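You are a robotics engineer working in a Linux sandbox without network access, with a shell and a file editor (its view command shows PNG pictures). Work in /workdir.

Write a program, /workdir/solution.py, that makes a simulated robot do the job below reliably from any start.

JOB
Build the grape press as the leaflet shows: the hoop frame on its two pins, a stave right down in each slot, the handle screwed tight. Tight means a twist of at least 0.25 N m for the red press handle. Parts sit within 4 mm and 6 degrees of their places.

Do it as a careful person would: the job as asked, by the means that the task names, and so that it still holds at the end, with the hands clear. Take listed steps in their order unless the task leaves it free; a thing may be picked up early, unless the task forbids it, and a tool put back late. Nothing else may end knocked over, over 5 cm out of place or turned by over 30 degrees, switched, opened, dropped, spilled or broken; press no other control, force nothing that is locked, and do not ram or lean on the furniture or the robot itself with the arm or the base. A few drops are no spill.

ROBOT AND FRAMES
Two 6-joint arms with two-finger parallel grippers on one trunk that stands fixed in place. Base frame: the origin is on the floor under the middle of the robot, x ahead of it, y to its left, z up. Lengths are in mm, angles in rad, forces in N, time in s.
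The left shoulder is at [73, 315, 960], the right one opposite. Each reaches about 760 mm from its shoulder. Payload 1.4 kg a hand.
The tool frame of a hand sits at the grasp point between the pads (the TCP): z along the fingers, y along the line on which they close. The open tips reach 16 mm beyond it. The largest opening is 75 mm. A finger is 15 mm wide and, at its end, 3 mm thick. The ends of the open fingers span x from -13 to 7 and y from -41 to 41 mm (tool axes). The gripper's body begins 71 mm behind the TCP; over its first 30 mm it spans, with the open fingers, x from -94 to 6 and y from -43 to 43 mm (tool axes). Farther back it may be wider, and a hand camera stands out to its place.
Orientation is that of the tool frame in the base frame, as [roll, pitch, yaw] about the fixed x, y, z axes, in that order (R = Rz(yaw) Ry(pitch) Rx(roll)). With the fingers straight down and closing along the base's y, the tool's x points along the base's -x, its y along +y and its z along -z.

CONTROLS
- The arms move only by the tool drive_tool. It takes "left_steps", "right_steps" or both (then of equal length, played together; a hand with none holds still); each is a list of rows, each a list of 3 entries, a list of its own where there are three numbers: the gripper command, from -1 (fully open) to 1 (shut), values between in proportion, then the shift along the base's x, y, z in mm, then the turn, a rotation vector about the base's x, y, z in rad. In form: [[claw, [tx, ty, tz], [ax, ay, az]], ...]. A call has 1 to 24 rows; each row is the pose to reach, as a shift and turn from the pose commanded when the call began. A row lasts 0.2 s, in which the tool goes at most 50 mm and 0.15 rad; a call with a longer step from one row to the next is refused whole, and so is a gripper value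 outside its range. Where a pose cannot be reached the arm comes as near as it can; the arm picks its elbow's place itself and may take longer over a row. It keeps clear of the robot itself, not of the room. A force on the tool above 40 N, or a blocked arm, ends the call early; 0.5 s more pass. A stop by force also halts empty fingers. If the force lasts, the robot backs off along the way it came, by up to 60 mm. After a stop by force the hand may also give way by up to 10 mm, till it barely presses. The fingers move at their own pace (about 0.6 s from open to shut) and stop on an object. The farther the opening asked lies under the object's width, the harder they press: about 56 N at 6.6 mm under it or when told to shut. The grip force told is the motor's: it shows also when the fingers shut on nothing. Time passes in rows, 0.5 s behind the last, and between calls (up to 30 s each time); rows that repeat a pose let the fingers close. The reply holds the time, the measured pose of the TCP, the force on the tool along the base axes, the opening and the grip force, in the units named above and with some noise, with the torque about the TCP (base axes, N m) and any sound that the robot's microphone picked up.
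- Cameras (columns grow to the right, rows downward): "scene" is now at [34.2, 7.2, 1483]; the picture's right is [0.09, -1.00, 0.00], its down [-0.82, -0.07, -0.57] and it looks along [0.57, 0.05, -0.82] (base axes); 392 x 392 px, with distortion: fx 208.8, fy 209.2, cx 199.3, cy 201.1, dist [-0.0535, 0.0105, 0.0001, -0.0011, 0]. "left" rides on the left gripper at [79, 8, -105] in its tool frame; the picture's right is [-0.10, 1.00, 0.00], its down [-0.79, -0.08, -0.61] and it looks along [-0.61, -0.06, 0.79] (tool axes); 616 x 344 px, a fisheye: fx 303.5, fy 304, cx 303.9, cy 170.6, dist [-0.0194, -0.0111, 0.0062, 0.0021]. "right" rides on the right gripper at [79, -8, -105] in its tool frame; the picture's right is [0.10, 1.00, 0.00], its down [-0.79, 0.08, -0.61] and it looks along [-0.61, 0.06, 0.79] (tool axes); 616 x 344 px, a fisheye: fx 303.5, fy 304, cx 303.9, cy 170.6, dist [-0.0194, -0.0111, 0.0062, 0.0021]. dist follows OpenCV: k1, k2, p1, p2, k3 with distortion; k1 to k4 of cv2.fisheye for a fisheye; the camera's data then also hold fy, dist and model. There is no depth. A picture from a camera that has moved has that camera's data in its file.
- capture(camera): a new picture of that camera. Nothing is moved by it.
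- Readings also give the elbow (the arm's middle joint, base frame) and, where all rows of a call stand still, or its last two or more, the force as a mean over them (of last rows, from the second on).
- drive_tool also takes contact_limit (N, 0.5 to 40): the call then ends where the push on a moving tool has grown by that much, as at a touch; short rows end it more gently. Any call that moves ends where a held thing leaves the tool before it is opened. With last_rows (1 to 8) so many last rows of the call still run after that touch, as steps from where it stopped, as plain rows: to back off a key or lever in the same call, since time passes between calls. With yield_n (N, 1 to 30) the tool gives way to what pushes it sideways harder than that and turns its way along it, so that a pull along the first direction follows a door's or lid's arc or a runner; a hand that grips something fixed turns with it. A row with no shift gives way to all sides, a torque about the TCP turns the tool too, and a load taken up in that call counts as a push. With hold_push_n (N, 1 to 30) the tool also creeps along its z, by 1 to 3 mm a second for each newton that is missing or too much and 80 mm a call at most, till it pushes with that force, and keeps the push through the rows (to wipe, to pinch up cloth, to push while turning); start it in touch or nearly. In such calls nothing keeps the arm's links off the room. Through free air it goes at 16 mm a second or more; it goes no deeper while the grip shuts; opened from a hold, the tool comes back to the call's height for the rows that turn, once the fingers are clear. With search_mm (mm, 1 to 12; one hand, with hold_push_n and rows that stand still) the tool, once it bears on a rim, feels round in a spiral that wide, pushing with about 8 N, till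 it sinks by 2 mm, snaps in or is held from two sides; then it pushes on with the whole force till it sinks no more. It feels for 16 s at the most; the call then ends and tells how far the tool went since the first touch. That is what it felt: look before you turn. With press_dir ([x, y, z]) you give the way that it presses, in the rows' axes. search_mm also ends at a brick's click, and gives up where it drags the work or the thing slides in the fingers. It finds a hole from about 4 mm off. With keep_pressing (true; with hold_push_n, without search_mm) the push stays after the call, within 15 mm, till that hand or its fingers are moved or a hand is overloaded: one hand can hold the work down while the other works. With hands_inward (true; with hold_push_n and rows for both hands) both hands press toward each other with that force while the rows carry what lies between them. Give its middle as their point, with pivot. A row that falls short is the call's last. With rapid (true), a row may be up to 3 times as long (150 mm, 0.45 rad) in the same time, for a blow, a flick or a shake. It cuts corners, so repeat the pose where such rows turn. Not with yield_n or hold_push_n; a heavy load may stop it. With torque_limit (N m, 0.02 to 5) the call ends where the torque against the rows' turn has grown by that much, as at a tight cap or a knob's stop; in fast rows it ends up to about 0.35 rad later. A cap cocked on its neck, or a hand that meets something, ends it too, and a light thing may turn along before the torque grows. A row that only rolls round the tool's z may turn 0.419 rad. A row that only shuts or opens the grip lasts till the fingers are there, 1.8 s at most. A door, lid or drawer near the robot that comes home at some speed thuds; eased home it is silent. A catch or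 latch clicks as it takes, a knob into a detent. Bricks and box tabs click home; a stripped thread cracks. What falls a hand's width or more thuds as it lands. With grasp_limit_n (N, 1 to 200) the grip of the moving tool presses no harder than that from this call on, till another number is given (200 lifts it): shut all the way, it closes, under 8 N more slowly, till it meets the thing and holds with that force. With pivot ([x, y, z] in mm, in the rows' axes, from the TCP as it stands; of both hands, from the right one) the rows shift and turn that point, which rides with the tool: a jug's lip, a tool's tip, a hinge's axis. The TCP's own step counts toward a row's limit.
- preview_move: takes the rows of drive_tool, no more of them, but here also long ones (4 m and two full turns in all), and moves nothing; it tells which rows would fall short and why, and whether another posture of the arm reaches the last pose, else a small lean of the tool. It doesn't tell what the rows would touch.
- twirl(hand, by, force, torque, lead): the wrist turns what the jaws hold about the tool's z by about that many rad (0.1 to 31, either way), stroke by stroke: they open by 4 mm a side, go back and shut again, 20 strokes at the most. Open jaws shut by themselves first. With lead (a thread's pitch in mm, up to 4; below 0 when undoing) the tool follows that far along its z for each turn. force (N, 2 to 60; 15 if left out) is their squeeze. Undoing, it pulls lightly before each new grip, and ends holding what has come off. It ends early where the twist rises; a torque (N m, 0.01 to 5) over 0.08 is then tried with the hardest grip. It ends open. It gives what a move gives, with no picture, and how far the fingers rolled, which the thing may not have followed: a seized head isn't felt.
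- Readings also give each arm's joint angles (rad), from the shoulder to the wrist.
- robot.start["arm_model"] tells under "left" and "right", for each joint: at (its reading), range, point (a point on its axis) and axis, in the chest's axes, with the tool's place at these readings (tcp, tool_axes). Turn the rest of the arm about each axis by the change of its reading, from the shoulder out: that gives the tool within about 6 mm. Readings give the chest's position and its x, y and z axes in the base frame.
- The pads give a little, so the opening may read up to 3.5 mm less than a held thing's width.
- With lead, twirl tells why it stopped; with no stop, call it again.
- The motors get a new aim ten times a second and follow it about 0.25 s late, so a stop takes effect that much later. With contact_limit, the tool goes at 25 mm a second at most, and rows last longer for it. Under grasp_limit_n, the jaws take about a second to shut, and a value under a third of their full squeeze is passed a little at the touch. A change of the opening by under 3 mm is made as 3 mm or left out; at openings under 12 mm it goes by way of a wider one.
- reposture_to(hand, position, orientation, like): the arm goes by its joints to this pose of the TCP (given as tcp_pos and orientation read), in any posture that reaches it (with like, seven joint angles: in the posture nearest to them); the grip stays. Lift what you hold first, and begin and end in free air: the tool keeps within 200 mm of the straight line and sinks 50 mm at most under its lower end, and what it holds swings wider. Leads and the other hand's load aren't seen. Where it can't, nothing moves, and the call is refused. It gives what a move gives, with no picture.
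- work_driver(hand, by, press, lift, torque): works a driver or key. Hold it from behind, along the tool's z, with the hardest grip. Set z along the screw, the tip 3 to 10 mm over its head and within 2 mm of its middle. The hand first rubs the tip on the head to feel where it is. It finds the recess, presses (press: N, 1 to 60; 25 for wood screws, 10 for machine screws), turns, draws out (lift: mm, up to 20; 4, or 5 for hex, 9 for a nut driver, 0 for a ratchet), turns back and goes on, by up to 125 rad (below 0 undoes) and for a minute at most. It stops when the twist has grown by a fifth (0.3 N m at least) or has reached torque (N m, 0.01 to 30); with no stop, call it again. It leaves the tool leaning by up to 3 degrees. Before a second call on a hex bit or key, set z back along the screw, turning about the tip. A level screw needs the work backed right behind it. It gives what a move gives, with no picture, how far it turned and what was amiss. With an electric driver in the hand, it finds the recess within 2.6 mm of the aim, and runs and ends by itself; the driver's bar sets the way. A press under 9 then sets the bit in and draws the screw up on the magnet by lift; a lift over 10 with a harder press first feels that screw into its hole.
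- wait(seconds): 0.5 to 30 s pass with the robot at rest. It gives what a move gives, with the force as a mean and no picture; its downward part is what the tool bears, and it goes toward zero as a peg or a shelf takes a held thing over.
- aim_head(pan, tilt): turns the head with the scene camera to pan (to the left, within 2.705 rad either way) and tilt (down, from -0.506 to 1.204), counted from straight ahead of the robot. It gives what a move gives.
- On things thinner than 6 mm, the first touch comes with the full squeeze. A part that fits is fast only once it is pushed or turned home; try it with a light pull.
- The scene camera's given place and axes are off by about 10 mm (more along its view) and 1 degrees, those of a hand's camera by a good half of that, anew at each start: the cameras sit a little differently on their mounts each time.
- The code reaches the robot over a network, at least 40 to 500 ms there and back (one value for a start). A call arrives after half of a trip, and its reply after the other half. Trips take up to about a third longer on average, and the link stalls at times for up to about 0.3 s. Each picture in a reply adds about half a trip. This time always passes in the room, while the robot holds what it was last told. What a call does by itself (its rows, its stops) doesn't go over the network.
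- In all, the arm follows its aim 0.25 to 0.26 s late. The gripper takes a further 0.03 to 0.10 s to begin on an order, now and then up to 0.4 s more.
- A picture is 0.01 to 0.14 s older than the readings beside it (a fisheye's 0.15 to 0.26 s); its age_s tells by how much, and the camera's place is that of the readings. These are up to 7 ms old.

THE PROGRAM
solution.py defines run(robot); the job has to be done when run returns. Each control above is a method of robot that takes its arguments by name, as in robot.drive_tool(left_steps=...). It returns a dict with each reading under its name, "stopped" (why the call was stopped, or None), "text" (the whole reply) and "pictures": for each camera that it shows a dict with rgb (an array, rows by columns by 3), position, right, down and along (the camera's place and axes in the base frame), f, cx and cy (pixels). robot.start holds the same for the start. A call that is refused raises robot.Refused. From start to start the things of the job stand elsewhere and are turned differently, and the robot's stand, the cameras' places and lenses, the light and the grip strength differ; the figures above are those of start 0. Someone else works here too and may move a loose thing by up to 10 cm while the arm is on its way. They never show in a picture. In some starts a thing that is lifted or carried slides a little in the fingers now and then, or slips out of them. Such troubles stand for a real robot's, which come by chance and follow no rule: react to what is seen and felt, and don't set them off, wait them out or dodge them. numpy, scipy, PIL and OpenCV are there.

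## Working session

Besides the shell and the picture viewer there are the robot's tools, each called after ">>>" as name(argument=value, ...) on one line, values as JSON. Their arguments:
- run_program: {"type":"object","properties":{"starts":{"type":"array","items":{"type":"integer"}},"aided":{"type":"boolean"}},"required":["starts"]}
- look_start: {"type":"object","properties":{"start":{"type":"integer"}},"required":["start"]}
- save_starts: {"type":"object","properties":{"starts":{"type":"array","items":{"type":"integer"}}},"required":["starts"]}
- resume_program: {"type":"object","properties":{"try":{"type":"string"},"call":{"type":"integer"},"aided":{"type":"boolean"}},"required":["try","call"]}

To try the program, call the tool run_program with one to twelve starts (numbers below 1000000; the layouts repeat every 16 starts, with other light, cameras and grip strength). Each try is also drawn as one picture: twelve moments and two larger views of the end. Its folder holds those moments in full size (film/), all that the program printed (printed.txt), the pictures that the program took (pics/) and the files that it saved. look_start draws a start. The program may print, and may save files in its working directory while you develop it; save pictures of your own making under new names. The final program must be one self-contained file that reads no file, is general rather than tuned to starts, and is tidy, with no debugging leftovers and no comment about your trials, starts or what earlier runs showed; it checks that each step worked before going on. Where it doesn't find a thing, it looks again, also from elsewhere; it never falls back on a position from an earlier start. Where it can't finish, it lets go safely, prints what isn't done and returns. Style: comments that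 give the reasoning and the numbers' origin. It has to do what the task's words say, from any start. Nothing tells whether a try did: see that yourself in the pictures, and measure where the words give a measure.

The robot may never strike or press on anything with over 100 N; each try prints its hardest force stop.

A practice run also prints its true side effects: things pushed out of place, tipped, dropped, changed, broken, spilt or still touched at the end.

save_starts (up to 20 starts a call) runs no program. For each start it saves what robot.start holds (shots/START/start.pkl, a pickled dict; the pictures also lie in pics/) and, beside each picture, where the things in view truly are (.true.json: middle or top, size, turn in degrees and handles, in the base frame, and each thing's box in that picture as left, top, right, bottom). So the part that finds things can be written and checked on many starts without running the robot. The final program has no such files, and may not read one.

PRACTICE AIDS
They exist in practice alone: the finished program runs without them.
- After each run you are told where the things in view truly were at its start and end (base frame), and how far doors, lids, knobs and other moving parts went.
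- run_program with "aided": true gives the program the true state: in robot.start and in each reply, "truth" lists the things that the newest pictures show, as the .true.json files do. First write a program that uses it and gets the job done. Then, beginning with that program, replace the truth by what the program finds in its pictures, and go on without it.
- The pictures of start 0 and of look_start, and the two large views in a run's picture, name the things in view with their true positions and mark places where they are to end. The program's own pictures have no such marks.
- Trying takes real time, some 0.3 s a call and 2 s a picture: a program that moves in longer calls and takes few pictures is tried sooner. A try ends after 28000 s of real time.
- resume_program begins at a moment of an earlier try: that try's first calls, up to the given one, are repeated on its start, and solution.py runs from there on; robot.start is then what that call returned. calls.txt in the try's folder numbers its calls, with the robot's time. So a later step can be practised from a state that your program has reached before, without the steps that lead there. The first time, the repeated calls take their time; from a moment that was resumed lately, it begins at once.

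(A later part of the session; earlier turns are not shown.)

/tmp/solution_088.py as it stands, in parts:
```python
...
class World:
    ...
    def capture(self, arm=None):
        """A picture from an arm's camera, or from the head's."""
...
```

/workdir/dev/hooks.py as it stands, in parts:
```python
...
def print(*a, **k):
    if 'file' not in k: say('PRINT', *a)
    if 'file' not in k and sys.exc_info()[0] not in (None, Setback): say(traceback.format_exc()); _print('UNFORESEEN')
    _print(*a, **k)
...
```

```bash
cd /workdir; cat src/g_hands.py
```

```text
# ----------------------------------------------------------------------------------------------
# Handling the parts
# ----------------------------------------------------------------------------------------------

class Hands:
    """Moving about, looking, taking and putting. One arm works at a time; the other waits aside."""

    def __init__(self, robot):
        self.world = World(robot)
        self.arms, self.parked, self.grip = self.world.arms, set(), None
        self.back = np.inf  # how far ahead the base stood at first: the leaflet stands behind that
        self.vacated = np.zeros(3)  # where the last part was taken from
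        self.lost_at = []  # the spot over which a part last slipped out, if one has

    def nearest_arm(self, point):
        return min(self.arms, key=lambda arm: arm.distance(point))

    def other(self, arm):
        return self.arms[1 - self.arms.index(arm)]

    def park(self, arm):
        """Folds the arm to its own side, out of the head camera's view of the job."""
        if arm not in self.parked:
            arm.resync()
            side = np.sign(arm.axis[1])
            azimuth = side * max(1.25, 1.3 + side * self.world.ahead)
            goal = joints_for(arm.side, pose(tool_axes(azimuth, 0.0), arm.axis + 230.0 * toward(azimuth) + 1020.0 * UP))
            arm.follow(Room(self.world, arm).route(goal, arm.width, pace=45.0))
            self.parked.add(arm)

    def travel(self, arm, T, opening=None, alone=True):
        if alone:
            self.park(self.other(arm))
        self.parked.discard(arm)
        arm.resync()
        if opening is not None and opening < arm.width - 5.0:
            arm.open_to(opening)  # not on the way, where the spindle or a stave may be passing between the fingers
        path = Room(self.world, arm).route(arm.solve(T), max(arm.width, opening or 0.0))
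        if opening is not None:
            arm.aim_grip(opening)
        arm.settle(T, path, rounds=1)

    def viewpoints(self, arm, target, distances, tilts=(-0.25, 0.0, 0.2, 0.4, 0.55)):
        """Poses, the best first, from which the arm's camera sees the target between or under the fingers."""
        room, options = Room(self.world, arm, ignore=[idle for idle in self.arms if idle.load is None]), []
        for far, swing, tilt in itertools.product(distances, (0.0, -0.4, 0.4, -0.8, 0.8, -1.4, 1.4), tilts):
            R = tool_axes(bearing(target - arm.axis) + swing, tilt)
            T = pose(R, target - R @ (CAMERA + far * unit([-0.4, 0.0, 0.9])))
            cost = awkwardness(arm, [T]) + 0.3 * tilt + 0.4 * (tilt < 0.0) + 0.004 * abs(far - distances[0])
            if (cost < np.inf and arm.distance(T[:3, 3]) > 200.0 and T[:3, 3] @ toward(self.world.ahead) < self.back + 100.0
                    and room.gap(T, OPEN) >= room.AMPLE):
                options.append((cost, swing, T))
        options.sort(key=lambda option: option[0])
        swings = [swing for _, swing, _ in options]
        return [T for k, (_, swing, T) in enumerate(options) if swing not in swings[:k]]

    def inspect(self, arm, target, distances=(330.0, 280.0, 400.0)):
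        """Goes to one viewpoint after the other, for as long as the caller wants more."""
        for T in self.viewpoints(arm, target, distances):
            self.travel(arm, T, OPEN)
            yield T

    def see(self, arm, part, hanging=0.0):
        """Measures a part from where the arm is, or else from elsewhere."""
        T, covariance = part.local.copy(), self.world.filter.own_doubt(part).copy()
        elsewhere = (looker for looker in (arm, self.other(arm)) for _ in self.inspect(looker, part.middle, (260.0, 330.0)))
        for looker in itertools.chain([arm], itertools.islice(elsewhere, 3)):
            seen = self.world.look(looker, part, hanging=hanging)[1]
            mistaken = part.kind in ('stave', 'block') and part.match <= WOOD_MATCH
            mistaken |= part.kind == 'block' and abs(part.local[2, 3] - T[2, 3]) > hanging + 6.0  # fitted to the edges of another in the stack
            if part in seen and (part.parent is None or part.parent in seen) and not mistaken:
                return
            if part.parent is not None:
                self.world.put(part, part.parent.T @ T, part.parent, covariance)
        if part.kind == 'stave':
            self.world.forget(part)
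        raise Setback(f'the {part.kind} is not to be seen where it should be')

    def expect(self, part, place, turn=0.0):
        """Notes a part as lying in its place, with the doubt of one that has just been let go."""
        self.world.put(part, spun(pose_of(place), turn), place.parent, doubt(1.0, 0.0, 0.0, 3.0) if place.parent is None else doubt(0.6, 2.0, 1.0, 3.0))

    def placed(self, kind, place):
        """The part that is in the place, or None."""
        apart = {part: np.abs(part.local[:3, 3] - place.local[:3, 3]) for part in self.world.all(kind) if part.parent is place.parent}
        return next((part for part, d in apart.items() if max(d[:2]) < 15.0 and (kind != 'block' or d[2] < 9.0)), None)

    def sight(self, arm, part):
        """Looks at a part that is about to be touched. Returns how far it is from where it was thought to be."""
        kind, was = part.kind, apply(inv(arm.T) @ part.T, part.shape.box)
        self.world.filter.widen(part, doubt(1.0, 0.0, 0.0, 1.0))
        seen = self.world.look(arm, part)[1]
        there = part in seen or (part.parent in seen and part.seen < ENOUGH_POINTS)
        if not there:
            self.world.sure.discard(part)
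            self.see(arm, part)
        if part.kind != kind:
            raise Setback(f'the {part.name} does not lie as it seemed to')
        return np.linalg.norm(apply(inv(arm.T) @ part.T, part.shape.box) - was, axis=1).max() if there else np.inf

    def take(self, part, place):
        """Takes the part with a grip that suits its place, and lifts it. Returns the Grip, or None if none suits."""
        world = self.world
        for _ in range(4):
            grip = choose_grip(world, self.arms, part, place)
            if grip is None:
                return None
            arm = grip.arm

            def tool(lift):
                return shifted(spun(part.T, grip.turn) @ grip.G, lift * UP)

            self.travel(arm, tool(55.0), grip.hold.opening)
            if self.sight(arm, part) > 25.0:
                continue
            over = part.shape.box[1, 2] - grip.hold.tips + 9.0
            arm.settle(tool(over), arm.line(tool(over), 15.0), rounds=1)
            if self.sight(arm, part) < 10.0:
                break
        else:
            raise Setback(f'the {part.kind} does not stay put')
        arm.settle(tool(over))
        if arm.slide(-over * UP, 9.0, insist=2.0)[2] < -6.0:
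            arm.slide(over * UP)
            raise Setback(f'the fingers came down on the {part.kind}')
        arm.open_to(0.0)
        if not -5.0 < arm.width - grip.hold.width < 3.0:
            arm.open_to(grip.hold.opening)
            arm.slide(over * UP)
            raise Setback(f'the fingers missed the {part.kind}')
        # The pads centre and square the part; along them it stays as it stood.
        slip = step_between(np.eye(4), inv(arm.T) @ spun(part.T, grip.turn) @ grip.G) * [1, 0, 1, 0, 1, 0]
        held = moved(np.eye(4), slip) @ inv(grip.G)
        # A part that is taken out of the press again must come all the way up.
        lift = 55.0 if part.parent is not place.parent or part.parent is None else max(pose_of(place)[2, 3] + place.entry - part.at[2], 20.0)
        arm.load, self.grip, self.vacated = part, grip, part.at
        world.put(part, arm.T @ held, arm, doubt_in_fingers(part, held, 1.0, 0.025, 0.01))
        arm.slide(lift * UP)
        self.check_load(arm)
        return grip

    def check_load(self, arm):
        """Looks, and measures how the load sits in the fingers. Returns what was seen."""
        part = arm.load
        seen = self.world.look(arm, part)[1]
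        if part not in seen:
            raise Setback(f'the {part.kind} is not in the fingers as it was')
        return seen

    @staticmethod
    def tool_over(grip, place, lift):
        return shifted(spun(pose_of(place), grip.place_turn), lift * UP) @ place.tipped @ inv(grip.arm.load.local)

    def post_watcher(self, arm):
        """Has the other arm look from the side at the foot of the arm's load. Returns it, or None if it has no such view."""
        watcher, foot, options = self.other(arm), arm.load.at, []
        for T in self.viewpoints(watcher, foot, (390.0, 450.0, 520.0), (0.4, 0.55, 0.7, 0.85)):
            way = bearing(foot - apply(T, CAMERA))
            if np.sign(arm.axis[1]) * wrap(way - bearing(foot - arm.axis)) > 0.6:  # on its own side of the forearm
                # It sees best what goes across its view, and a load swings across the line on which the fingers close.
                options.append((0.15 * len(options) - abs(toward(way) @ arm.T[:3, 1]), T))
        for _, T in sorted(options, key=lambda option: option[0]):
            with contextlib.suppress(Setback):
                self.travel(watcher, T, OPEN, alone=False)
                return watcher
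        return None

    def bring_over(self, grip, place, watcher, offset=(0.0, 0.0, 0.0)):
        """Holds the load truly over its place, but for the offset."""
        arm = grip.arm
        for _ in range(3):
            self.check_load(arm)
            if watcher is not None:
                self.world.look(watcher, arm.load)
            T = shifted(self.tool_over(grip, place, place.entry), offset)
            far = np.linalg.norm(step_between(arm.T, T) * [1, 1, 1, 100, 100, 100])
            if far > 40.0:
                self.travel(arm, T, alone=False)
            else:
                arm.settle(T, arm.line(T, 12.0) if far > 8.0 else ())
            if far < 4.0:
                break

    def enter(self, grip, place, depth):
        """Carries the load over and lowers it by the depth. Where it meets a rim or glances off, it comes up and is
        aimed anew, with the other arm watching. Returns that arm, if it does."""
        arm, part, watcher = grip.arm, grip.arm.load, None
        stave = part.kind == 'stave'
        # Beyond a lean of 28 degrees, a hand's camera sees neither a tall load's foot nor what is under it.
        blind = part.kind in ('stave', 'frame') and place.parent is not None and -grip.G[2, 2] < np.cos(np.radians(28))
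        over = self.tool_over(grip, place, place.entry)
        # A load goes no higher than its way needs, for from high up it would bounce off the table. A stave topples from any height.
        if place.parent is not None and not stave:
            arm.follow(Room(self.world, arm).low_stretch(arm.solve(over), arm.width), hold=0)
        self.travel(arm, over)
        # The looks are good to about 1 mm, which is also a slot's play; later tries feel round the aim.
        for tries, (x, y) in enumerate([(0, 0), (0, 0), (0, -1.5), (0, 1.5), (-1.5, 0), (1.5, 0), (0, -3), (0, 3)]):
            if watcher is None and (tries or blind):
                watcher = self.post_watcher(arm)
            self.bring_over(grip, place, watcher, pose_of(place)[:3, :3] @ [x, y, 0.0])
            short = arm.slide(-depth * UP, 6.0, insist=1.0)
            if stave:  # turned by 3 degrees, it jams in the slot's mouth
                short = arm.wiggle(part.at)
            astray = stave and np.hypot(*short[:2]) > 3.5
            if stave and watcher is not None and part in self.world.look(watcher, part)[1]:
                astray = np.hypot(*(part.at - pose_of(place)[:3, 3])[:2]) > 6.0  # beside the hoop, it is 13 mm off
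            if short[2] > -8.0 and not astray:
                return watcher
            arm.slide(depth * UP)
        raise Setback(f'the {part.kind} does not go in')

    def find_pins(self, grip, place, watcher):
        """Gets the frame onto its pins. Held from one side, it may bind on them, and then sinks when it is wiggled or
        let go. Where it stays higher than that, it comes up, is aimed anew and turned a little."""
        arm = grip.arm
        for turn, binding in ((0.0, 9.0), (0.04, 13.0), (-0.04, 13.0), (0.0, 13.0), (0.0, 16.0)):
            if arm.wiggle(place.parent.at)[2] > -binding:
                return
            arm.slide(40.0 * UP)
            self.bring_over(grip._replace(place_turn=grip.place_turn + turn), place._replace(entry=40.0), watcher)
            arm.slide(-40.0 * UP, 6.0, insist=1.0)
        raise Setback('the frame does not go on its pins')

    def put(self, grip, place):
        """Lowers the load into its place as far as the hand has room, and lets go."""
        arm = grip.arm
        watcher = self.enter(grip, place, 26.0)
        room, release = Room(self.world, arm), place.slack
        for lift in np.arange(place.slack, -0.1, -2.0):
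            poses = [self.tool_over(grip, place, lift - down) for down in (0.0, 4.0)]
            if awkwardness(arm, poses) == np.inf or min(room.gap(T, grip.hold.opening) for T in poses) < 2.5:
                break
            release = lift
        with contextlib.suppress(Setback):  # the load is guided by now, and what becomes of it will be seen
            arm.slide((release + 26.0 - place.entry) * UP, 10.0, insist=2.0)
        if arm.load.kind == 'frame' and place.parent is not None:
            self.find_pins(grip, place, watcher)
        self.let_go(grip, place)

    def let_go(self, grip, place):
        arm, part = grip.arm, grip.arm.load
        clear = max(self.tool_over(grip, place, max(place.entry, 45.0))[2, 3], pose_of(place)[2, 3] + part.shape.box[1, 2] + 35.0)
        arm.load = None
        self.expect(part, place, grip.place_turn)
        arm.follow([arm.aim])
        arm.open_to(min(grip.hold.opening, grip.hold.width + place.play))
        arm.rise(clear - arm.pose_at(arm.aim)[2, 3])
        self.see(arm, part, hanging=place.entry - 10.0)

    def touch(self, part, options, width, ignore=()):
        """Puts the fingertips on the part in the best of the options, which a function gives by what is known
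        then (see choose_touch). Returns the arm and its shift; or None if there is no way."""
        for _ in range(4):
            chosen, planned = choose_touch(self.world, options(), width, ignore), part.T
            if chosen is None:
                return None
            arm, T, shift = chosen
            self.travel(arm, shifted(T, 45.0 * UP), width)
            if self.sight(arm, part) < 20.0:
                T = shifted(T, apply(part.T @ inv(planned), T[:3, 3]) - T[:3, 3] + 45.0 * UP)
                arm.settle(T, rounds=2)
                arm.slide(-45.0 * UP, 10.0, insist=2.0)
                return arm, shift
        raise Setback(f'the {part.kind} does not stay put')

    def lift_off(self, arm, part, gone, turn_doubt):
        """Lifts the fingertips from a part that they have drawn about that far, and looks where it has got to."""
< truncated lines 271-289 >
...ull(np.concatenate(part.shape.corners)), yaw)
            spots = grid[depth_in(self.top, grid[:, None] + outline).min(1) > 8.0]
            for taken in [*shunned] + [other.footprint() for other in self.world.standing() if other is not part]:
                spots = spots[depth_in(taken[:, None] - outline, spots) < -15.0]
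            rows.append(np.c_[spots, np.full(len(spots), yaw)])
        return np.concatenate(rows)

    def free_pockets(self, arms):
        free = [place for place in pockets(self.world.one('rack')) if self.placed('stave', place) is None]
        return sorted(free, key=lambda place: max(arm.distance(pose_of(place)[:3, 3]) for arm in arms))

    def spare_places(self, part, arms, shunned=()):
        """Some unlike places, the handiest for the arms first, at which to leave the part for a while."""
        if part.kind == 'stave':
            return self.free_pockets(arms)
        rows, chosen = self.free_places(part, shunned), []
        # An arm works best at about 430 mm from its axis, with the fingers heading away from that; or across, to swing a stave up.
        best = bearing((rows[:, :2] - arms[0].axis[:2]).T) + np.pi / 2 * (part.kind == 'lying stave')
        headings = rows[:, 2] - best + np.array([[hold.heading] for hold in HOLDS[part.kind]])
        off = (np.max([np.abs(arm.distance(rows) - 430.0) for arm in arms], 0)
               + 100.0 * np.abs(wrap(headings, np.pi)).min(0) * (ALIKE[part.name] is BOTH_WAYS))
        for x, y, yaw in rows[np.argsort(off)]:
            if len(chosen) < 30 and all(np.hypot(x - a, y - b) + 60.0 * abs(wrap(yaw - c, np.pi)) > 40.0 for a, b, c in chosen):
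                chosen.append((x, y, yaw))
        return [Place(None, upright(x, y, TABLE_Z, yaw), 30.0, 0.0, ALIKE[part.kind]) for x, y, yaw in chosen]

    def set_aside(self, part, place, shunned=()):
        """Lays the part where it can be taken anew for the place. Returns whether there was such a spot."""
        world, goal = self.world, part.T if place is None else pose_of(place)
        takers = sorted((arm for arm in self.arms if choose_grip(world, [arm], part, None)), key=lambda arm: arm.distance(goal[:3, 3]))
        for giver in sorted(self.arms, key=lambda arm: arm.distance(goal[:3, 3])) if takers else ():
            for between in self.spare_places(part, [giver, takers[0]], shunned):
                grip = self.take(part, between) if choose_grip(world, [giver], part, place, where=pose_of(between)) else None
                if grip is not None:
                    self.put(grip, between)
                    return True
        return False

    def clear_around(self, part):
        """Lays aside the nearest other part that may keep a hand from this one. Returns whether it did."""
        inward = unit((self.nearest_arm(part.at).axis - part.at)[:2])
        needed = hull([part.footprint() + along * inward + 50.0 * toward(a)[:2] for along in (0.0, 110.0) for a in yaws(45, 360)])
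        others = [other for other in self.world.standing() if other is not part and other.kind in HOLDS
                  and depth_in(needed[:, None] - other.footprint(), np.zeros(2)) > 0.0]
        return any(self.set_aside(other, None, [needed]) for other in sorted(others, key=lambda other: np.linalg.norm(other.at - part.at)))

    def drag(self, part):
        """Draws a small part nearer with shut fingers. Returns whether there was a way."""
        def options():
            outward = bearing(part.at - self.nearest_arm(part.at).axis)
            shifts = np.array([-far * toward(outward + swing) for far in (75.0, 50.0, 25.0) for swing in np.arange(-1.2, 1.3, 0.3)])
            costs = shifts @ toward(outward) / 60.0 + 2.0 * (np.linalg.norm(shifts, axis=1) < 30.0)  # the shortest is for tight spots
            for other, hit in in_the_way(self.world, part, shifts).items():
                costs[hit] += 1.5 if other.kind in SMALL else np.inf  # small parts are just nudged along
            return [(costs[k] + cost, T, shifts[k]) for k in np.argsort(costs)[:8] if costs[k] < np.inf
                    for cost, T in drag_poses(part, outward, shifts[k])]

        touched = self.touch(part, options, 0.0, ignore=[part]) if part.kind in SMALL else None
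        if touched is None:
            return False
        arm, shift = touched
        start, began = arm.pose_at(arm.aim), arm.at
        # The tips press down with 4 N, and lead by the 2 N at which such a part then slides.
        press, pull = (wrench_of(force, start[:3, :3] @ TIPS) for force in (-4.0 * UP, 2.2 * unit(shift)))
        with contextlib.suppress(Setback):  # if the part sticks, what has been gained is kept
            arm.follow([arm.aim] * 3, press, hold=0)
            arm.follow([arm.aim, *arm.line(shifted(start, shift), 8.0)], press + pull)
        arm.follow([arm.solve(shifted(start, (arm.at - began) * [1, 1, 0]))], hold=0)
        self.lift_off(arm, part, arm.at - began, 25.0)
        return True

    def pull(self, base, goal):
        """Pinches a wall on that side of the base, and slides the base to the goal. Returns whether there was a way."""
        def options():
            shift = (goal - base.at) * [1, 1, 0]
            # Held off its line of travel, the base would swing round.
            offs = [abs(wrap(np.arctan2(hold.y, hold.x) + base.yaw - bearing(shift))) for hold in WALLS]
            # Pads that sit askew on the wall creep off it, so they are trusted for a short way only.
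            short = shift * min(1.0, 50.0 / np.linalg.norm(shift))
            return [(1.5 * off + 0.3 * tilt + 2.0 * abs(sideways), base.T @ tool_on(hold, tilt, sideways), short if sideways else shift)
                    for hold, off in zip(WALLS, offs) if off < 0.5 for tilt in TILTS[:7] for sideways in (0.0, -0.15, 0.15, -0.3, 0.3)]

        touched = self.touch(base, options, 19.0)
        if touched is None:
            return False
        arm, shift = touched
        way, began, rest = unit(shift), arm.at, np.inf
        arm.open_to(0.0)
        with contextlib.suppress(Setback):  # if the base sticks, what has been gained is kept
            while 1.0 < arm.width < 12.0:
                # The base slides at about 17 N, which stretch the arm by 6 mm. Asked for 26 N, the tool creeps 4 mm a row.
                before, rest = rest, (began + shift - arm.at) @ way + 6.0
                if not 6.0 < rest < before - 2.0:
                    break
                if before == np.inf:
                    arm.follow([arm.aim] * 3, wrench_of(10.0 * way - 2.0 * UP), hold=0)
                arm.drive(np.zeros((int(np.clip(rest / 4.0, 3, 14)), 6)), hold_push_n=26.0, press_dir=way.tolist())
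        arm.resync()
        gone = arm.at - began
        arm.open_to(19.0)
        self.world.unturned.add(base)
        self.lift_off(arm, base, gone, 8.0)
        return True

    def fetch(self, parts, place):
        """Takes one of the parts with a grip that suits the place. If there is none, they or their neighbours are first moved."""
        # Beyond 680 mm the arm is nearly straight, and too unsure to grip.
        for _ in range(3):
            if self.nearest_arm(parts[0].at).distance(parts[0].at) < 680.0 or not self.drag(parts[0]):
                break
        for _ in range(9):
            for part in parts:
                grip = self.take(part, place)
                if grip is not None:
                    return grip
            stuck = [part for part in parts if not choose_grip(self.world, self.arms, part, None)]
            if any(self.set_aside(part, place) for part in parts) or any(map(self.drag, stuck)) or any(map(self.clear_around, stuck)):
                continue
            if parts[0].kind != 'block' or len(place.turns) > 2:
                break
            # Fingers lean only along a block, so a place across the arm may be out of reach. It goes on askew, to be turned later.
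            place = place._replace(turns=np.r_[BOTH_WAYS - 0.35, BOTH_WAYS + 0.35])
        for part in stuck:  # they may have been seen wrongly, and will be sought anew
            self.world.forget(part)
        raise Setback(f'no grip gets a {parts[0].kind} to its place')

    def stand_up(self, stave):
        """Takes a stave that lies on the table, and stands it in the rack."""
        world, tipped = self.world, inv(SHAPES['stave'].resting(FELLED))
        free = [place._replace(tipped=tipped) for place in self.free_pockets([self.nearest_arm(stave.at)])]
        place = next((place for place in free if choose_grip(world, self.arms, stave, place)), free[-1])
        grip = self.fetch([stave], place)
        stave.kind, stave.shape, held = 'stave', SHAPES['stave'], stave.local @ inv(tipped)
        world.put(stave, grip.arm.T @ held, grip.arm, doubt_in_fingers(stave, held, 1.0, 0.025, 0.01))
        self.put(grip._replace(G=tipped @ grip.G), place._replace(tipped=np.eye(4)))

    def tip_over(self, part):
        """Tips the collar or the handle from its head to its side, or from there to its foot. The hand can't swing that far
        over the table, but they fall the rest of the way from 54 and 43 degrees on."""
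        tipped = part.shape.resting(rot_y(-np.radians(72 if part.kind.startswith('upturned') else 60)))
        spots = [place._replace(turns=ALIKE[part.name], tipped=tipped) for place in self.spare_places(part, [self.nearest_arm(part.at)])]
        place = next((place for place in spots if choose_grip(self.world, self.arms, part, place)), spots[0])
        self.put(self.fetch([part], place), place)

    def search(self):
        """Goes on looking till every part has been found, and has been confirmed from near."""
        world, world.ghosts = self.world, []
        lookouts = [(arm, arm.axis + far * toward(world.ahead + swing) + TABLE_Z * UP)
                    for arm in self.arms for far in (290.0, 520.0) for swing in (0.0, -0.6, 0.6, -1.2, 1.2)]
        lookouts += [(self.nearest_arm(spot), spot) for spot in self.lost_at]
        for _ in range(30):
            body = next((body for body in world.standing() if body not in world.sure), None)
            # What is missing is likely near where it fell, or else near the small parts, which are laid out together.
            near = np.mean(self.lost_at or [other.at for other in world.bodies if other.kind in SMALL] or [np.zeros(3)], 0)
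            lookouts.sort(key=lambda lookout: np.linalg.norm(lookout[1] - near) + 1e4 * (depth_in(world.table(), lookout[1]) < -80.0))
            if body is not None:
                self.confirm(body)
            elif world.missing() and lookouts:
                arm, target = lookouts.pop(0)
                for _ in itertools.islice(self.inspect(arm, target, (400.0, 330.0, 470.0)), 1):
                    world.discover(world.look(arm)[0])
                    world.discover(world.survey_view())  # the arm no longer hides from the head what it did
            else:
                break
        world.lenient = bool(world.missing())
        if world.missing():
            raise Setback(f'not to be found: {", ".join(world.missing())}')

    def seek_staves(self, places):
        """Looks whether staves that have been lost stand in some of the places."""
        world, holder = self.world, places[0].parent
        arm = self.nearest_arm(holder.at)
        viewpoints = itertools.islice(self.inspect(arm, holder.at + 80.0 * UP), 4)
        while len(world.all('stave')) < len(POCKETS) and next(viewpoints, None) is not None:
            view = world.look(arm)[0]
            for place in places:
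                if self.placed('stave', place) is None:
                    stave = Body('stave', SHAPES['stave'], np.eye(4))
                    self.expect(stave, place)
                    if world.try_fit(view, [stave])[0] < WOOD_MATCH + 0.05 or stave.seen < 50:
                        world.forget(stave)

    def confirm(self, body):
        """Looks at a body from near, and forgets it unless it is seen. From afar, the leaflet's drawings pass for parts."""
        world, seen = self.world, False
        for arm in sorted(self.arms, key=lambda arm: arm.distance(body.at)):
            for _ in itertools.islice(self.inspect(arm, body.middle, (330.0, 400.0, 470.0, 550.0)), 2):
                view, found = world.look(arm)
                world.discover(view)
                seen |= body in found
                if body in world.sure:
                    return
        if seen or any(rider in world.sure for rider in world.group(body)):
            world.sure.add(body)
        else:
            world.forget(body)
            world.ghosts.append(body)

    def put_back(self, arm):
        """Puts the load in a spare place."""
        part, room = arm.load, Room(self.world, arm, ignore=self.arms)
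        for place in self.spare_places(part, [arm]):
            cost, turn = best_turn(room, pose_of(place), place.turns, inv(part.local), (0.0, place.entry), self.grip.hold.opening)
            if cost < np.inf:
                return self.put(self.grip._replace(place_turn=turn), place)

    def set_down(self, arm):
        """The last resort: lowers the load, however it sits in the fingers, till it bears on a free spot of the table."""
        part, spots = arm.load, self.free_places(arm.load)
        off = np.abs(arm.distance(spots) - 430.0) + 0.3 * np.linalg.norm(spots[:, :2] - part.at[:2], axis=1)
        x, y, _ = spots[np.argmin(off + 500.0 * np.abs(wrap(spots[:, 2] - part.yaw, np.pi)))]
        lowest = apply(part.T, part.shape.points)[:, 2].min()
        self.travel(arm, shifted(arm.T, [x - part.at[0], y - part.at[1], TABLE_Z + 50.0 - lowest]))
        arm.slide(-52.0 * UP, 6.0)
        arm.load = None
        self.world.dropped.add(part.name)
        self.world.put(part, upright(x, y, TABLE_Z, part.yaw), None, doubt(3.0, 0.0, 0.0, 5.0))
        arm.open_to(self.grip.hold.opening)
        arm.rise(60.0)

    def lift_clear(self, arm):
        part = arm.load
        if part is not None and arm.width < 4.0:  # it has slipped out
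            self.world.forget(part)
            self.world.dropped.add(part.name)
            self.lost_at = [np.r_[part.at[:2], TABLE_Z]]
            arm.load = part = None
        if part is None and arm.claw == 1.0 and arm.width > 4.0:
            arm.open_to(arm.width + 12.0)
        lowest = arm.at[2] - 16.0 if part is None else apply(part.T, part.shape.points)[:, 2].min()
        arm.rise(np.clip(TABLE_Z + SPINDLE_TOP + 10.0 - lowest, 0.0, 45.0 if part is None else 160.0))

    def free_hand(self, arm):
        """After a setback: lifts the hand clear, and puts down what it still holds."""
        self.lift_clear(arm)
        for put_down in (self.put_back, self.set_down):
            try:
                if arm.load is not None:
                    put_down(arm)
            except Setback:
                self.lift_clear(arm)
        if arm.load is not None:
            raise Setback(f'there is no place for the {arm.load.kind} in the {arm.side} hand')
```

```bash
cd /workdir; cat dev/pv.py; grep -n "" runs/089_start347/calls.txt | cut -c1-110 | sed -n '165,215p'
```

```text
# python dev/pv.py RUN c0 c1 [step] [scale] [cols]: pictures of a run between two call numbers -> dev/m.png
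import sys,glob,cv2,numpy as np
r='/workdir/runs/'+sys.argv[1]; c0,c1=int(sys.argv[2]),int(sys.argv[3])
step=int(sys.argv[4]) if len(sys.argv)>4 else 1
sc=float(sys.argv[5]) if len(sys.argv)>5 else .75
cols=int(sys.argv[6]) if len(sys.argv)>6 else 6
calls=[l.split() for l in open(r+'/calls.txt')]
caps=[(int(c[0]),float(c[1])) for c in calls if c[3].startswith(('capture','aim_head'))]
fs=sorted(glob.glob(r+'/pics/*.png'),key=lambda f:int(f.split('/')[-1].split('_')[0]))[3:]
if len(caps)!=len(fs): caps=[(int(c[0]),float(c[1])) for c in calls if c[3].startswith('capture')]
print(len(caps),len(fs))
ims=[]
for c,f in [(c,f) for c,f in zip(caps,fs) if c0<=c[0]<=c1][::step]:
    im=cv2.imread(f)
    im=cv2.resize(im[20:357],(400,344)) if 'scene' in f else im[::-1,::-1][:,110:510]
    im=(255*(im/255.)**.7).astype(np.uint8)
    im=cv2.resize(im,None,fx=sc,fy=sc,interpolation=cv2.INTER_AREA if sc<1 else cv2.INTER_CUBIC)
    cv2.putText(im,f"c{c[0]} {f.split('/')[-1][:-4]}",(4,16),0,.55,(0,255,255),2)
    ims.append(im)
while len(ims)%cols: ims.append(ims[0]*0)
cv2.imwrite('/workdir/dev/m.png',np.vstack([np.hstack(ims[i:i+cols]) for i in range(0,len(ims),cols)]))
165:165 319.6 s drive_tool
166:166 321.3 s drive_tool
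167:167 322.0 s drive_tool
168:168 323.0 s drive_tool
169:169 324.1 s drive_tool
170:170 326.1 s drive_tool
171:171 326.2 s capture
172:172 327.9 s capture
173:173 328.9 s capture
174:174 330.0 s capture
175:175 335.1 s drive_tool
176:176 335.1 s capture
177:177 336.3 s capture
178:178 338.1 s capture
179:179 341.5 s drive_tool
180:180 344.5 s drive_tool
181:181 348.1 s drive_tool
182:182 351.4 s drive_tool
183:183 351.5 s capture
184:184 362.7 s drive_tool
185:185 366.7 s drive_tool
186:186 367.5 s drive_tool
187:187 367.5 s capture
188:188 372.4 s drive_tool
189:189 372.5 s capture
190:190 374.9 s drive_tool
191:191 375.6 s drive_tool
192:192 375.7 s capture
193:193 377.7 s drive_tool
194:194 379.4 s drive_tool
195:195 381.2 s drive_tool
196:196 382.8 s drive_tool
197:197 383.9 s drive_tool
198:198 384.9 s drive_tool
199:199 386.2 s drive_tool
200:200 388.0 s drive_tool
201:201 391.9 s drive_tool
202:202 395.5 s drive_tool
203:203 395.5 s capture
204:204 396.2 s capture
205:205 399.9 s drive_tool
206:206 403.5 s drive_tool
207:207 403.5 s capture
208:208 408.5 s drive_tool
209:209 411.4 s drive_tool
210:210 415.6 s drive_tool
211:211 419.8 s drive_tool
212:212 419.9 s capture
213:213 422.3 s drive_tool
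214:214 422.3 s capture
215:215 424.4 s drive_tool
```

```bash
cd /workdir; python dev/pv.py 089_start347 183 240 1 0.7 6
```

```text
82 82
```

View /workdir/dev/m.png

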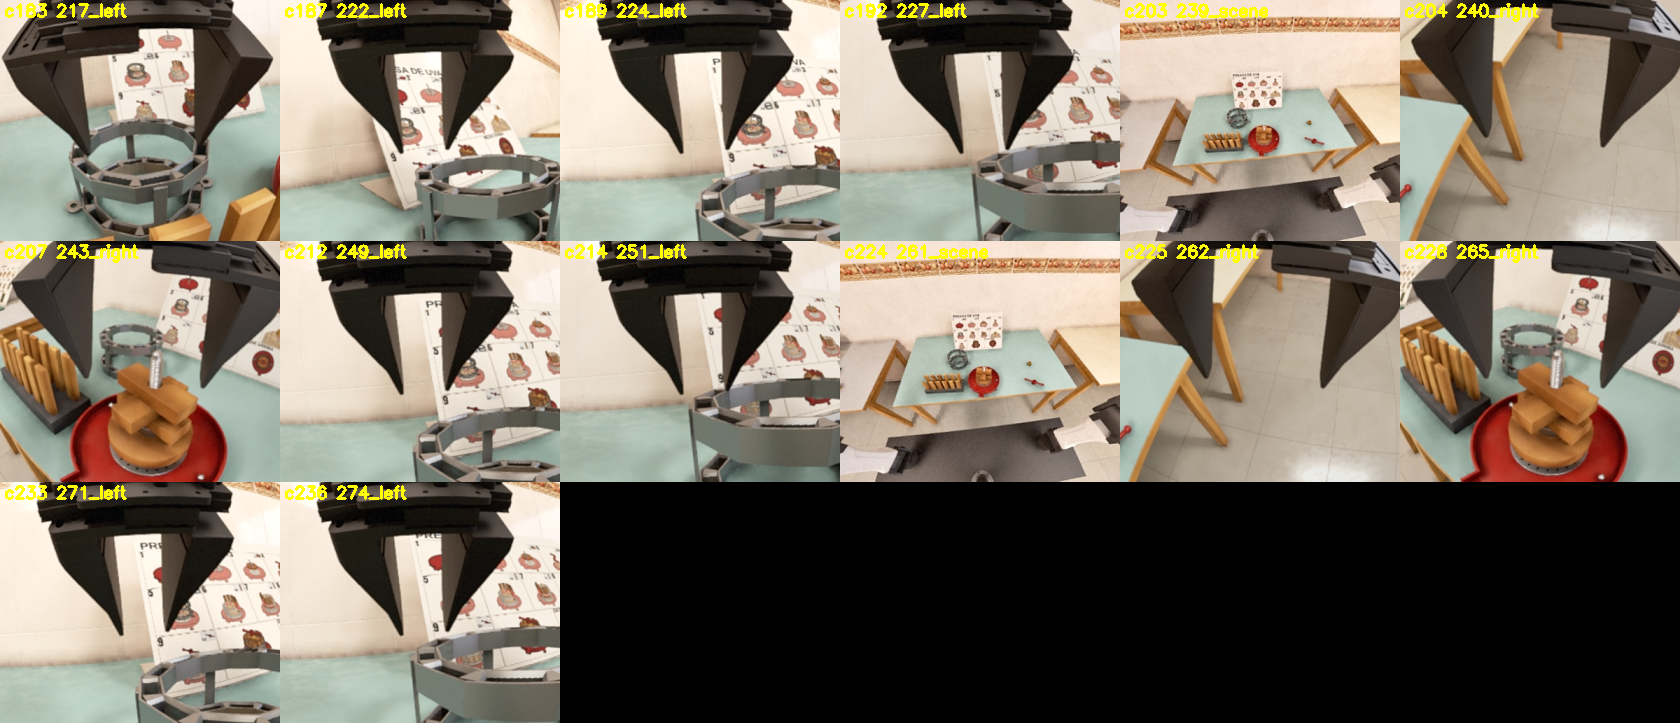

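```bash
cd /workdir; sed -n '/^Hold = /,$p' src/f_plan.py | head -150
```

```text
Hold = namedtuple('Hold', 'heading x y tips width opening cost', defaults=[0.0])


def frame_hold(angle, way):
    """By the side of the upper hoop at this angle, the fingers heading that way along it (degrees). If it can be helped,
    that is a side without a post, and the inner finger doesn't lean over an end of the top block."""
    post = 3.4 * (angle % 90 == 0)
    cost = 3.0 if (angle, way) in ((30, 90), (150, -90)) else post
    return Hold(np.radians(angle + way), *((SLOT_AT + post / 2) * toward(np.radians(angle))[:2]), 63.0, 16.0 + post, 28.0 + post, cost)


HOLDS = {'strainer': [Hold(0.0, 0.0, 0.0, 7.0, 31.6, 50.0)],
         'board': [Hold(0.0, 0.0, 0.0, 18.5, 40.0, 58.0)],
         'block': [Hold(0.0, x, 0.0, 5.0, 34.0, 48.0, 0.01 * abs(x)) for x in (0.0, -24.0)],
         'collar': [Hold(0.0, 0.0, 0.0, 8.0, 36.8, 56.0)],
         'handle': [Hold(heading, 0.0, 0.0, 7.0, 31.0, 47.0) for heading in (0.0, -0.45, 0.45)],
         'stave': [Hold(0.0, 0.0, 0.0, 98.0, STAVE_THICKNESS, 20.0), Hold(np.pi / 2, 0.0, 0.0, 98.0, STAVE_WIDTH, 35.0)],
         'frame': [frame_hold(angle, way) for angle in range(0, 180, 30) for way in (-90, 90)],
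         'lying stave': [Hold(heading, x, 0.0, 2.5, STAVE_WIDTH, 40.0, 0.01 * (40.0 - x)) for heading in (0.0, np.pi) for x in (40.0, 20.0, 0.0)],
         'upturned collar': [Hold(heading, 0.0, 0.0, 11.0, 40.0, 56.0) for heading in (0.0, np.pi)],  # both by the wide rim
         'lying collar': [Hold(heading, -10.0, 0.0, 11.0, 40.0, 56.0) for heading in (0.0, np.pi)],
         'upturned handle': [Hold(heading, 0.0, 0.0, 16.5, 31.0, 47.0) for heading in (0.0, np.pi)],  # both by the foot, closing along the rods
         'lying handle': [Hold(heading, x, 0.0, 11.0, 31.0, 47.0) for heading, x in ((0.0, -14.0), (np.pi, -11.5))]}
# The base is only slid, by a side of its spout or by its wall.
WALLS = ([Hold(np.pi / 2, side * SPOUT_SIDE, -126.0, PAN_FLOOR + 3.0, 3.0, 18.0) for side in (-1, 1)]
         + [Hold(angle + way * np.pi / 2, *((PAN_RADIUS - 2.0) * toward(angle)[:2]), PAN_FLOOR + 3.0, 4.0, 20.0)
            for angle in np.radians(np.arange(-70, 251, 10)) for way in (-1, 1)])
ANY_WAY, BOTH_WAYS = yaws(12, 360), yaws(180, 360)
ALIKE = {'strainer': ANY_WAY, 'board': ANY_WAY, 'collar': ANY_WAY,  # the turns that leave a part looking the same
         'block': BOTH_WAYS, 'handle': BOTH_WAYS, 'stave': BOTH_WAYS, 'frame': BOTH_WAYS,
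         'lying stave': BOTH_WAYS, 'upturned collar': ANY_WAY, 'lying collar': (0.0,), 'upturned handle': BOTH_WAYS, 'lying handle': (0.0,)}
# For dragging a part: the radius and the height of its flat top, and those of its hub.
PLATES = {'strainer': (56.0, 3.4), 'board': (56.0, 15.4)}
HUBS = {'strainer': (15.8, 22.0), 'board': (20.0, 30.0), 'collar': (15.6, 22.0), 'handle': (HANDLE_HUB, 25.7)}
TILTS = np.radians([0, 10, 18, 25, 31, 37, 42, 47, 52, 57, 62, 67])
# Leaning fingers reach farther, but their camera sees less of what is under them. A little lean is best; after
# two setbacks in a row others are preferred, so that a grip that fails isn't repeated for ever.
LEANS = (0.2, 0.2, -0.2, 0.5, 0.0, 0.35, 0.2, 0.6)

# A part's place: its pose on a parent (None for the table); the height over it at which the part is still in
# free air; the greatest height from which it may be let go; the turns that are equally right; by how much the
# fingers may open there; and the pose within it of a part that is to be tipped over.
Place = namedtuple('Place', 'parent local entry slack turns play tipped', defaults=[OPEN, np.eye(4)])
Grip = namedtuple('Grip', 'arm hold G turn place_turn')  # G is the tool's pose in the part's frame


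def pose_of(place):
    return place.local if place.parent is None else place.parent.T @ place.local


def pockets(rack):
    return [Place(rack, pocket, 34.0, 0.0, BOTH_WAYS) for pocket in POCKETS]


def slots(base):
    return [Place(base, upright(*(SLOT_AT * toward(angle))[:2], PAN_FLOOR, angle + np.pi / 2), FRAME_TOP + 9.0, 36.0, BOTH_WAYS)
            for angle in yaws(30, 360)]


def tool_on(hold, tilt, sideways=0.0):
    R = rot_z(hold.heading) @ rot_x(sideways) @ tool_axes(0.0, tilt)
    lowest = TIPS * [-1.0 if tilt < 0.0 else 1.0, 1.0, 1.0]
    return pose(R, [hold.x, hold.y, hold.tips - (R @ (lowest - PINCH))[2]] - R @ PINCH)


def tips_at(point, heading, tilt, roll=0.0):
    R = tool_axes(heading, tilt) @ rot_z(roll)
    return pose(R, point - R @ (TIPS * [np.cos(roll), 1.0, 1.0]))


def awkwardness(arm, poses):
    """How badly the worst of the poses suits the arm; infinite if one is out of reach."""
    worst = 0.0
    for T in poses:
        if leeway(joints_for(arm.side, T)) < -0.25:
            return np.inf
        q = arm.solve(T, 2)
        if leeway(q) < 0.02:
            return np.inf
        worst = max(worst, 1.2 * ramp(leeway(q), 0.4, 0.0) ** 2 + 0.25 * q[4] ** 2 + 0.08 * q[5] ** 2)
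    return worst


def best_turn(room, T, turns, G, lifts, opening):
    """Of the equivalent turns, the one at which the hand does best at all the lifts over the pose: (cost, turn)."""
    options = []
    for turn in turns:
        poses = [shifted(spun(T, turn) @ G, lift * UP) for lift in lifts]
        options.append((awkwardness(room.arm, poses), turn, poses))
    best = (np.inf, 0.0)
    for cost, turn, poses in sorted(options, key=lambda option: option[0]):
        if cost < best[0]:
            gap = min(room.gap(T, opening) for T in poses)
            if gap > 1.0:
                best = min(best, (cost + 0.8 * ramp(gap, 6.0, 1.0), turn))
    return best


def choose_grip(world, arms, part, place, where=None):
    """The best Grip for taking the part (at where, if not where it is) and for putting it in its place; or None.
    Without a place, taking it is enough."""
    best, least = None, np.inf
    rise = [STAVE_LENGTH + 5.0] * (part.kind == 'stave')  # a stave must go straight up till it is over the others
    # The two flattest tilts serve only for far staves, and to lay a far frame nearer.
    flat = rise or (part.kind == 'frame' and (place is None or place.parent is None))
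    back = () if rise else TILTS[1:3] if part.kind == part.name else TILTS[1:7]  # a fallen part takes a wide swing
    tilts = (*(TILTS if flat else TILTS[:-2]), *np.negative(back))
    for arm in arms:
        room = Room(world, arm, ignore=[part, *world.arms])  # the other arm will have made way
        for tilt, hold in itertools.product(tilts, HOLDS[part.kind]):
            # A finger widens toward its heading. Held steeply, it must be set back so as not to reach past its side of the hoop.
            steep = ramp(tilt, 0.35, 0.0) * (part.kind == 'frame')
            G, cost = shifted(tool_on(hold, tilt), -9.0 * steep * toward(hold.heading)), 1.5 * (tilt - world.lean) ** 2 + hold.cost + steep
            turn = place_turn = 0.0
            if cost < least:
                more, turn = best_turn(room, part.T if where is None else where, ALIKE[part.kind], G, (0.0, 25.0, 55.0, *rise), hold.opening)
                cost += more
            if cost < least and place is not None:
                lifts = (place.slack, (place.slack + place.entry) / 2, place.entry, *rise)
                more, place_turn = best_turn(room, pose_of(place), place.turns, place.tipped @ G, lifts, hold.opening)
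                cost += more
            if cost < least:
                best, least = Grip(arm, hold, G, turn, place_turn), cost
    return best


def choose_touch(world, options, width, ignore=()):
    """The best way to put the fingertips on something. Each option is a cost, the tool's pose at the touch, and
    the shift that it is to make from there. Returns the arm, the pose and the shift; or None."""
    best, least = None, np.inf
    for arm in world.arms:
        room = Room(world, arm, ignore=[*ignore, *world.arms])
        for cost, T, shift in sorted(options, key=lambda option: option[0]):
            poses = [T, shifted(T, 20.0 * UP), shifted(T, 45.0 * UP), shifted(T, shift / 2), shifted(T, shift)]
            cost += awkwardness(arm, poses) if cost < least else 0.0
            if cost < least:
                gap = min(room.gap(P, width) for P in poses[:3])
                if gap > 1.5 and cost + 0.8 * ramp(gap, 6.0, 1.5) < least:
                    best, least = (arm, T, shift), cost + 0.8 * ramp(gap, 6.0, 1.5)
    return best


def drag_poses(part, outward, shift):
    """Poses of shut fingers, with their costs, from which they can draw a part along by the shift.

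    Up to a tilt of 42 degrees their pads meet its top and hold there. Beyond that they slide, and must reach
    over an edge instead; with the hand rolled on its side they reach the farthest."""
    heading, spots, hooks = bearing(-shift), [], []
    if part.kind == 'block':
        # Drawn by one end, a block also swings into line with the arm.
```

```bash
cd /workdir; cat > solution.py <<'E'
import numpy as np
def run(robot):
    s=robot.start
    print({k:np.round(s[k],3).tolist() for k in s if k.startswith('left_') })
    r=robot.drive_tool(left_steps=[[1,[0,0,0],[0,0,0]]]*3)
    print({k:np.round(r[k],3).tolist() for k in r if k.startswith('left_') })
    robot.capture(camera='left')
E
grep -n "" runs/089_start334/calls.txt | awk '{print $1,$2,$4}' | cut -d: -f2 | sed -n '530,593p' | tr '\n' ';' | sed 's/drive_tool/d/g;s/capture/C/g'
```

```text
530 1035.1 C;531 1039.6 d;532 1043.0 d;533 1043.1 C;534 1045.7 d;535 1047.6 d;536 1049.9 d;537 1050.9 d;538 1052.1 d;539 1054.5 d;540 1054.6 C;541 1057.4 d;542 1061.5 d;543 1065.3 d;544 1065.4 C;545 1071.0 d;546 1071.1 C;547 1075.3 d;548 1075.4 C;549 1080.8 d;550 1080.9 C;551 1086.9 d;552 1087.0 C;553 1093.1 d;554 1093.2 C;555 1097.6 d;556 1097.7 C;557 1103.5 d;558 1103.6 C;559 1107.9 d;560 1111.1 d;561 1111.3 C;562 1118.2 d;563 1118.3 C;564 1120.7 d;565 1125.4 d;566 1125.5 C;567 1128.4 d;568 1128.5 C;569 1130.8 d;570 1132.6 d;571 1133.8 d;572 1135.0 d;573 1136.8 d;574 1136.9 C;575 1141.6 d;576 1145.4 d;577 1146.3 d;578 1147.3 d;579 1148.3 reposture_to;580 1150.0 d;581 1151.0 d;582 1152.1 d;583 1153.1 d;584 1154.0 reposture_to;585 1155.7 d;586 1156.8 d;587 1157.8 d;588 1158.8 d;589 1159.8 d;590 1160.9 d;591 1161.8 reposture_to;592 1166.9 d;593 1167.9 d;
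```

>>> resume_program(try="089_start347", call=195)

```text
start 347: the program ran to its end; ended at 383 s after 2 calls; force stops 0; side effects: none; picture: runs/090_start347/film.png
truly, at the start (base frame, mm): grape press base middle [586.0, -104.0, 830.0], turned -98.0 degrees; steel strainer middle [670.0, -305.0, 751.0], turned -90.0 degrees; round pressing board middle [757.0, -455.0, 755.0], turned 54.0 degrees; pressing block middle [554.0, -309.0, 749.0], turned -83.0 degrees; pressing block middle [498.0, -295.0, 749.0], turned -90.0 degrees; pressing block middle [420.0, -299.0, 749.0], turned 100.0 degrees; brass thrust collar middle [622.0, -464.0, 751.0], turned -73.0 degrees; slotted hoop frame middle [655.0, 157.0, 782.0], turned -95.0 degrees; oak stave middle [461.0, 312.0, 802.0], turned -93.0 degrees; oak stave middle [458.0, 270.0, 802.0], turned -93.0 degrees; oak stave middle [456.0, 228.0, 802.0], turned -93.0 degrees; oak stave middle [454.0, 186.0, 802.0], turned -93.0 degrees; oak stave middle [452.0, 144.0, 802.0], turned -93.0 degrees; oak stave middle [450.0, 102.0, 802.0], turned -93.0 degrees; oak stave middle [512.0, 309.0, 802.0], turned -93.0 degrees; oak stave middle [510.0, 267.0, 802.0], turned -93.0 degrees
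truly, at the end (base frame, mm): grape press base middle [484.0, -68.0, 830.0], turned -104.0 degrees; steel strainer middle [494.0, -70.0, 785.0], turned -61.0 degrees; round pressing board middle [494.0, -70.0, 811.0], turned 93.0 degrees; pressing block middle [495.0, -70.0, 871.0], turned 76.0 degrees; pressing block middle [495.0, -69.0, 835.0], turned -103.0 degrees; pressing block middle [495.0, -69.0, 853.0], turned 167.0 degrees; brass thrust collar middle [622.0, -464.0, 751.0], turned -73.0 degrees; slotted hoop frame middle [707.0, 118.0, 782.0], turned -97.0 degrees; oak stave middle [461.0, 312.0, 802.0], turned -93.0 degrees; oak stave middle [458.0, 270.0, 802.0], turned -93.0 degrees; oak stave middle [456.0, 228.0, 802.0], turned -93.0 degrees; oak stave middle [454.0, 186.0, 802.0], turned -93.0 degrees; oak stave middle [452.0, 144.0, 802.0], turned -93.0 degrees; oak stave middle [450.0, 102.0, 802.0], turned -93.0 degrees; oak stave middle [512.0, 309.0, 802.0], turned -93.0 degrees; oak stave middle [510.0, 267.0, 802.0], turned -93.0 degrees
{'left_tcp_pos': [708.9, 186.2, 853.8], 'left_orientation': [3.082, 0.916, 2.986], 'left_force': [0.3, 0.1, -1.2], 'left_wrist_torque': [-0.04, -0.02, 0.0], 'left_grip_width': 28.1, 'left_grip_force': 0.0, 'left_joint angles': [0.195, 1.054, 0.0, 0.977, 0.195, 1.662, 0.024], 'left_elbow': [305.1, 252.1, 1090.0]}
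{'left_tcp_pos': [709.0, 186.2, 853.9], 'left_orientation': [3.08, 0.916, 2.986], 'left_force': [1.0, -0.3, -0.2], 'left_mean force': [1.32, -0.44, -0.39], 'left_wrist_torque': [0.01, -0.01, -0.01], 'left_grip_width': 0.0, 'left_grip_force': 37.5, 'left_joint angles': [0.195, 1.054, 0.0, 0.977, 0.195, 1.663, 0.024], 'left_elbow': [305.1, 252.1, 1090.0]}
```

>>> resume_program(try="089_start347", call=196)

```text
start 347: the program ran to its end; ended at 384 s after 2 calls; force stops 0; side effects: press hoops is still touched; picture: runs/091_start347/film.png
truly, at the start (base frame, mm): grape press base middle [586.0, -104.0, 830.0], turned -98.0 degrees; steel strainer middle [670.0, -305.0, 751.0], turned -90.0 degrees; round pressing board middle [757.0, -455.0, 755.0], turned 54.0 degrees; pressing block middle [554.0, -309.0, 749.0], turned -83.0 degrees; pressing block middle [498.0, -295.0, 749.0], turned -90.0 degrees; pressing block middle [420.0, -299.0, 749.0], turned 100.0 degrees; brass thrust collar middle [622.0, -464.0, 751.0], turned -73.0 degrees; slotted hoop frame middle [655.0, 157.0, 782.0], turned -95.0 degrees; oak stave middle [461.0, 312.0, 802.0], turned -93.0 degrees; oak stave middle [458.0, 270.0, 802.0], turned -93.0 degrees; oak stave middle [456.0, 228.0, 802.0], turned -93.0 degrees; oak stave middle [454.0, 186.0, 802.0], turned -93.0 degrees; oak stave middle [452.0, 144.0, 802.0], turned -93.0 degrees; oak stave middle [450.0, 102.0, 802.0], turned -93.0 degrees; oak stave middle [512.0, 309.0, 802.0], turned -93.0 degrees; oak stave middle [510.0, 267.0, 802.0], turned -93.0 degrees
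truly, at the end (base frame, mm): grape press base middle [484.0, -68.0, 830.0], turned -104.0 degrees; steel strainer middle [494.0, -70.0, 785.0], turned -61.0 degrees; round pressing board middle [494.0, -70.0, 811.0], turned 93.0 degrees; pressing block middle [495.0, -70.0, 871.0], turned 76.0 degrees; pressing block middle [495.0, -69.0, 835.0], turned -103.0 degrees; pressing block middle [495.0, -69.0, 853.0], turned 167.0 degrees; brass thrust collar middle [622.0, -464.0, 751.0], turned -73.0 degrees; slotted hoop frame middle [706.0, 117.0, 782.0], turned -98.0 degrees; oak stave middle [461.0, 312.0, 802.0], turned -93.0 degrees; oak stave middle [458.0, 270.0, 802.0], turned -93.0 degrees; oak stave middle [456.0, 228.0, 802.0], turned -93.0 degrees; oak stave middle [454.0, 186.0, 802.0], turned -93.0 degrees; oak stave middle [452.0, 144.0, 802.0], turned -93.0 degrees; oak stave middle [450.0, 102.0, 802.0], turned -93.0 degrees; oak stave middle [512.0, 309.0, 802.0], turned -93.0 degrees; oak stave middle [510.0, 267.0, 802.0], turned -93.0 degrees
{'left_tcp_pos': [710.1, 185.6, 825.0], 'left_orientation': [3.082, 0.921, 2.986], 'left_force': [-0.5, 0.3, -0.2], 'left_wrist_torque': [-0.04, 0.0, 0.0], 'left_grip_width': 28.1, 'left_grip_force': 0.0, 'left_joint angles': [0.195, 1.098, 0.0, 1.012, 0.112, 1.662, 0.024], 'left_elbow': [310.1, 250.1, 1080.0]}
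{'left_tcp_pos': [711.1, 185.5, 825.8], 'left_orientation': [3.084, 0.927, 2.992], 'left_force': [-0.1, -0.4, 1.0], 'left_mean force': [0.37, 0.0, 0.9], 'left_wrist_torque': [0.04, 0.08, -0.11], 'left_grip_width': 20.0, 'left_grip_force': 50.7, 'left_joint angles': [0.195, 1.098, 0.0, 1.016, 0.103, 1.665, 0.028], 'left_elbow': [310.1, 250.1, 1080.0]}
```

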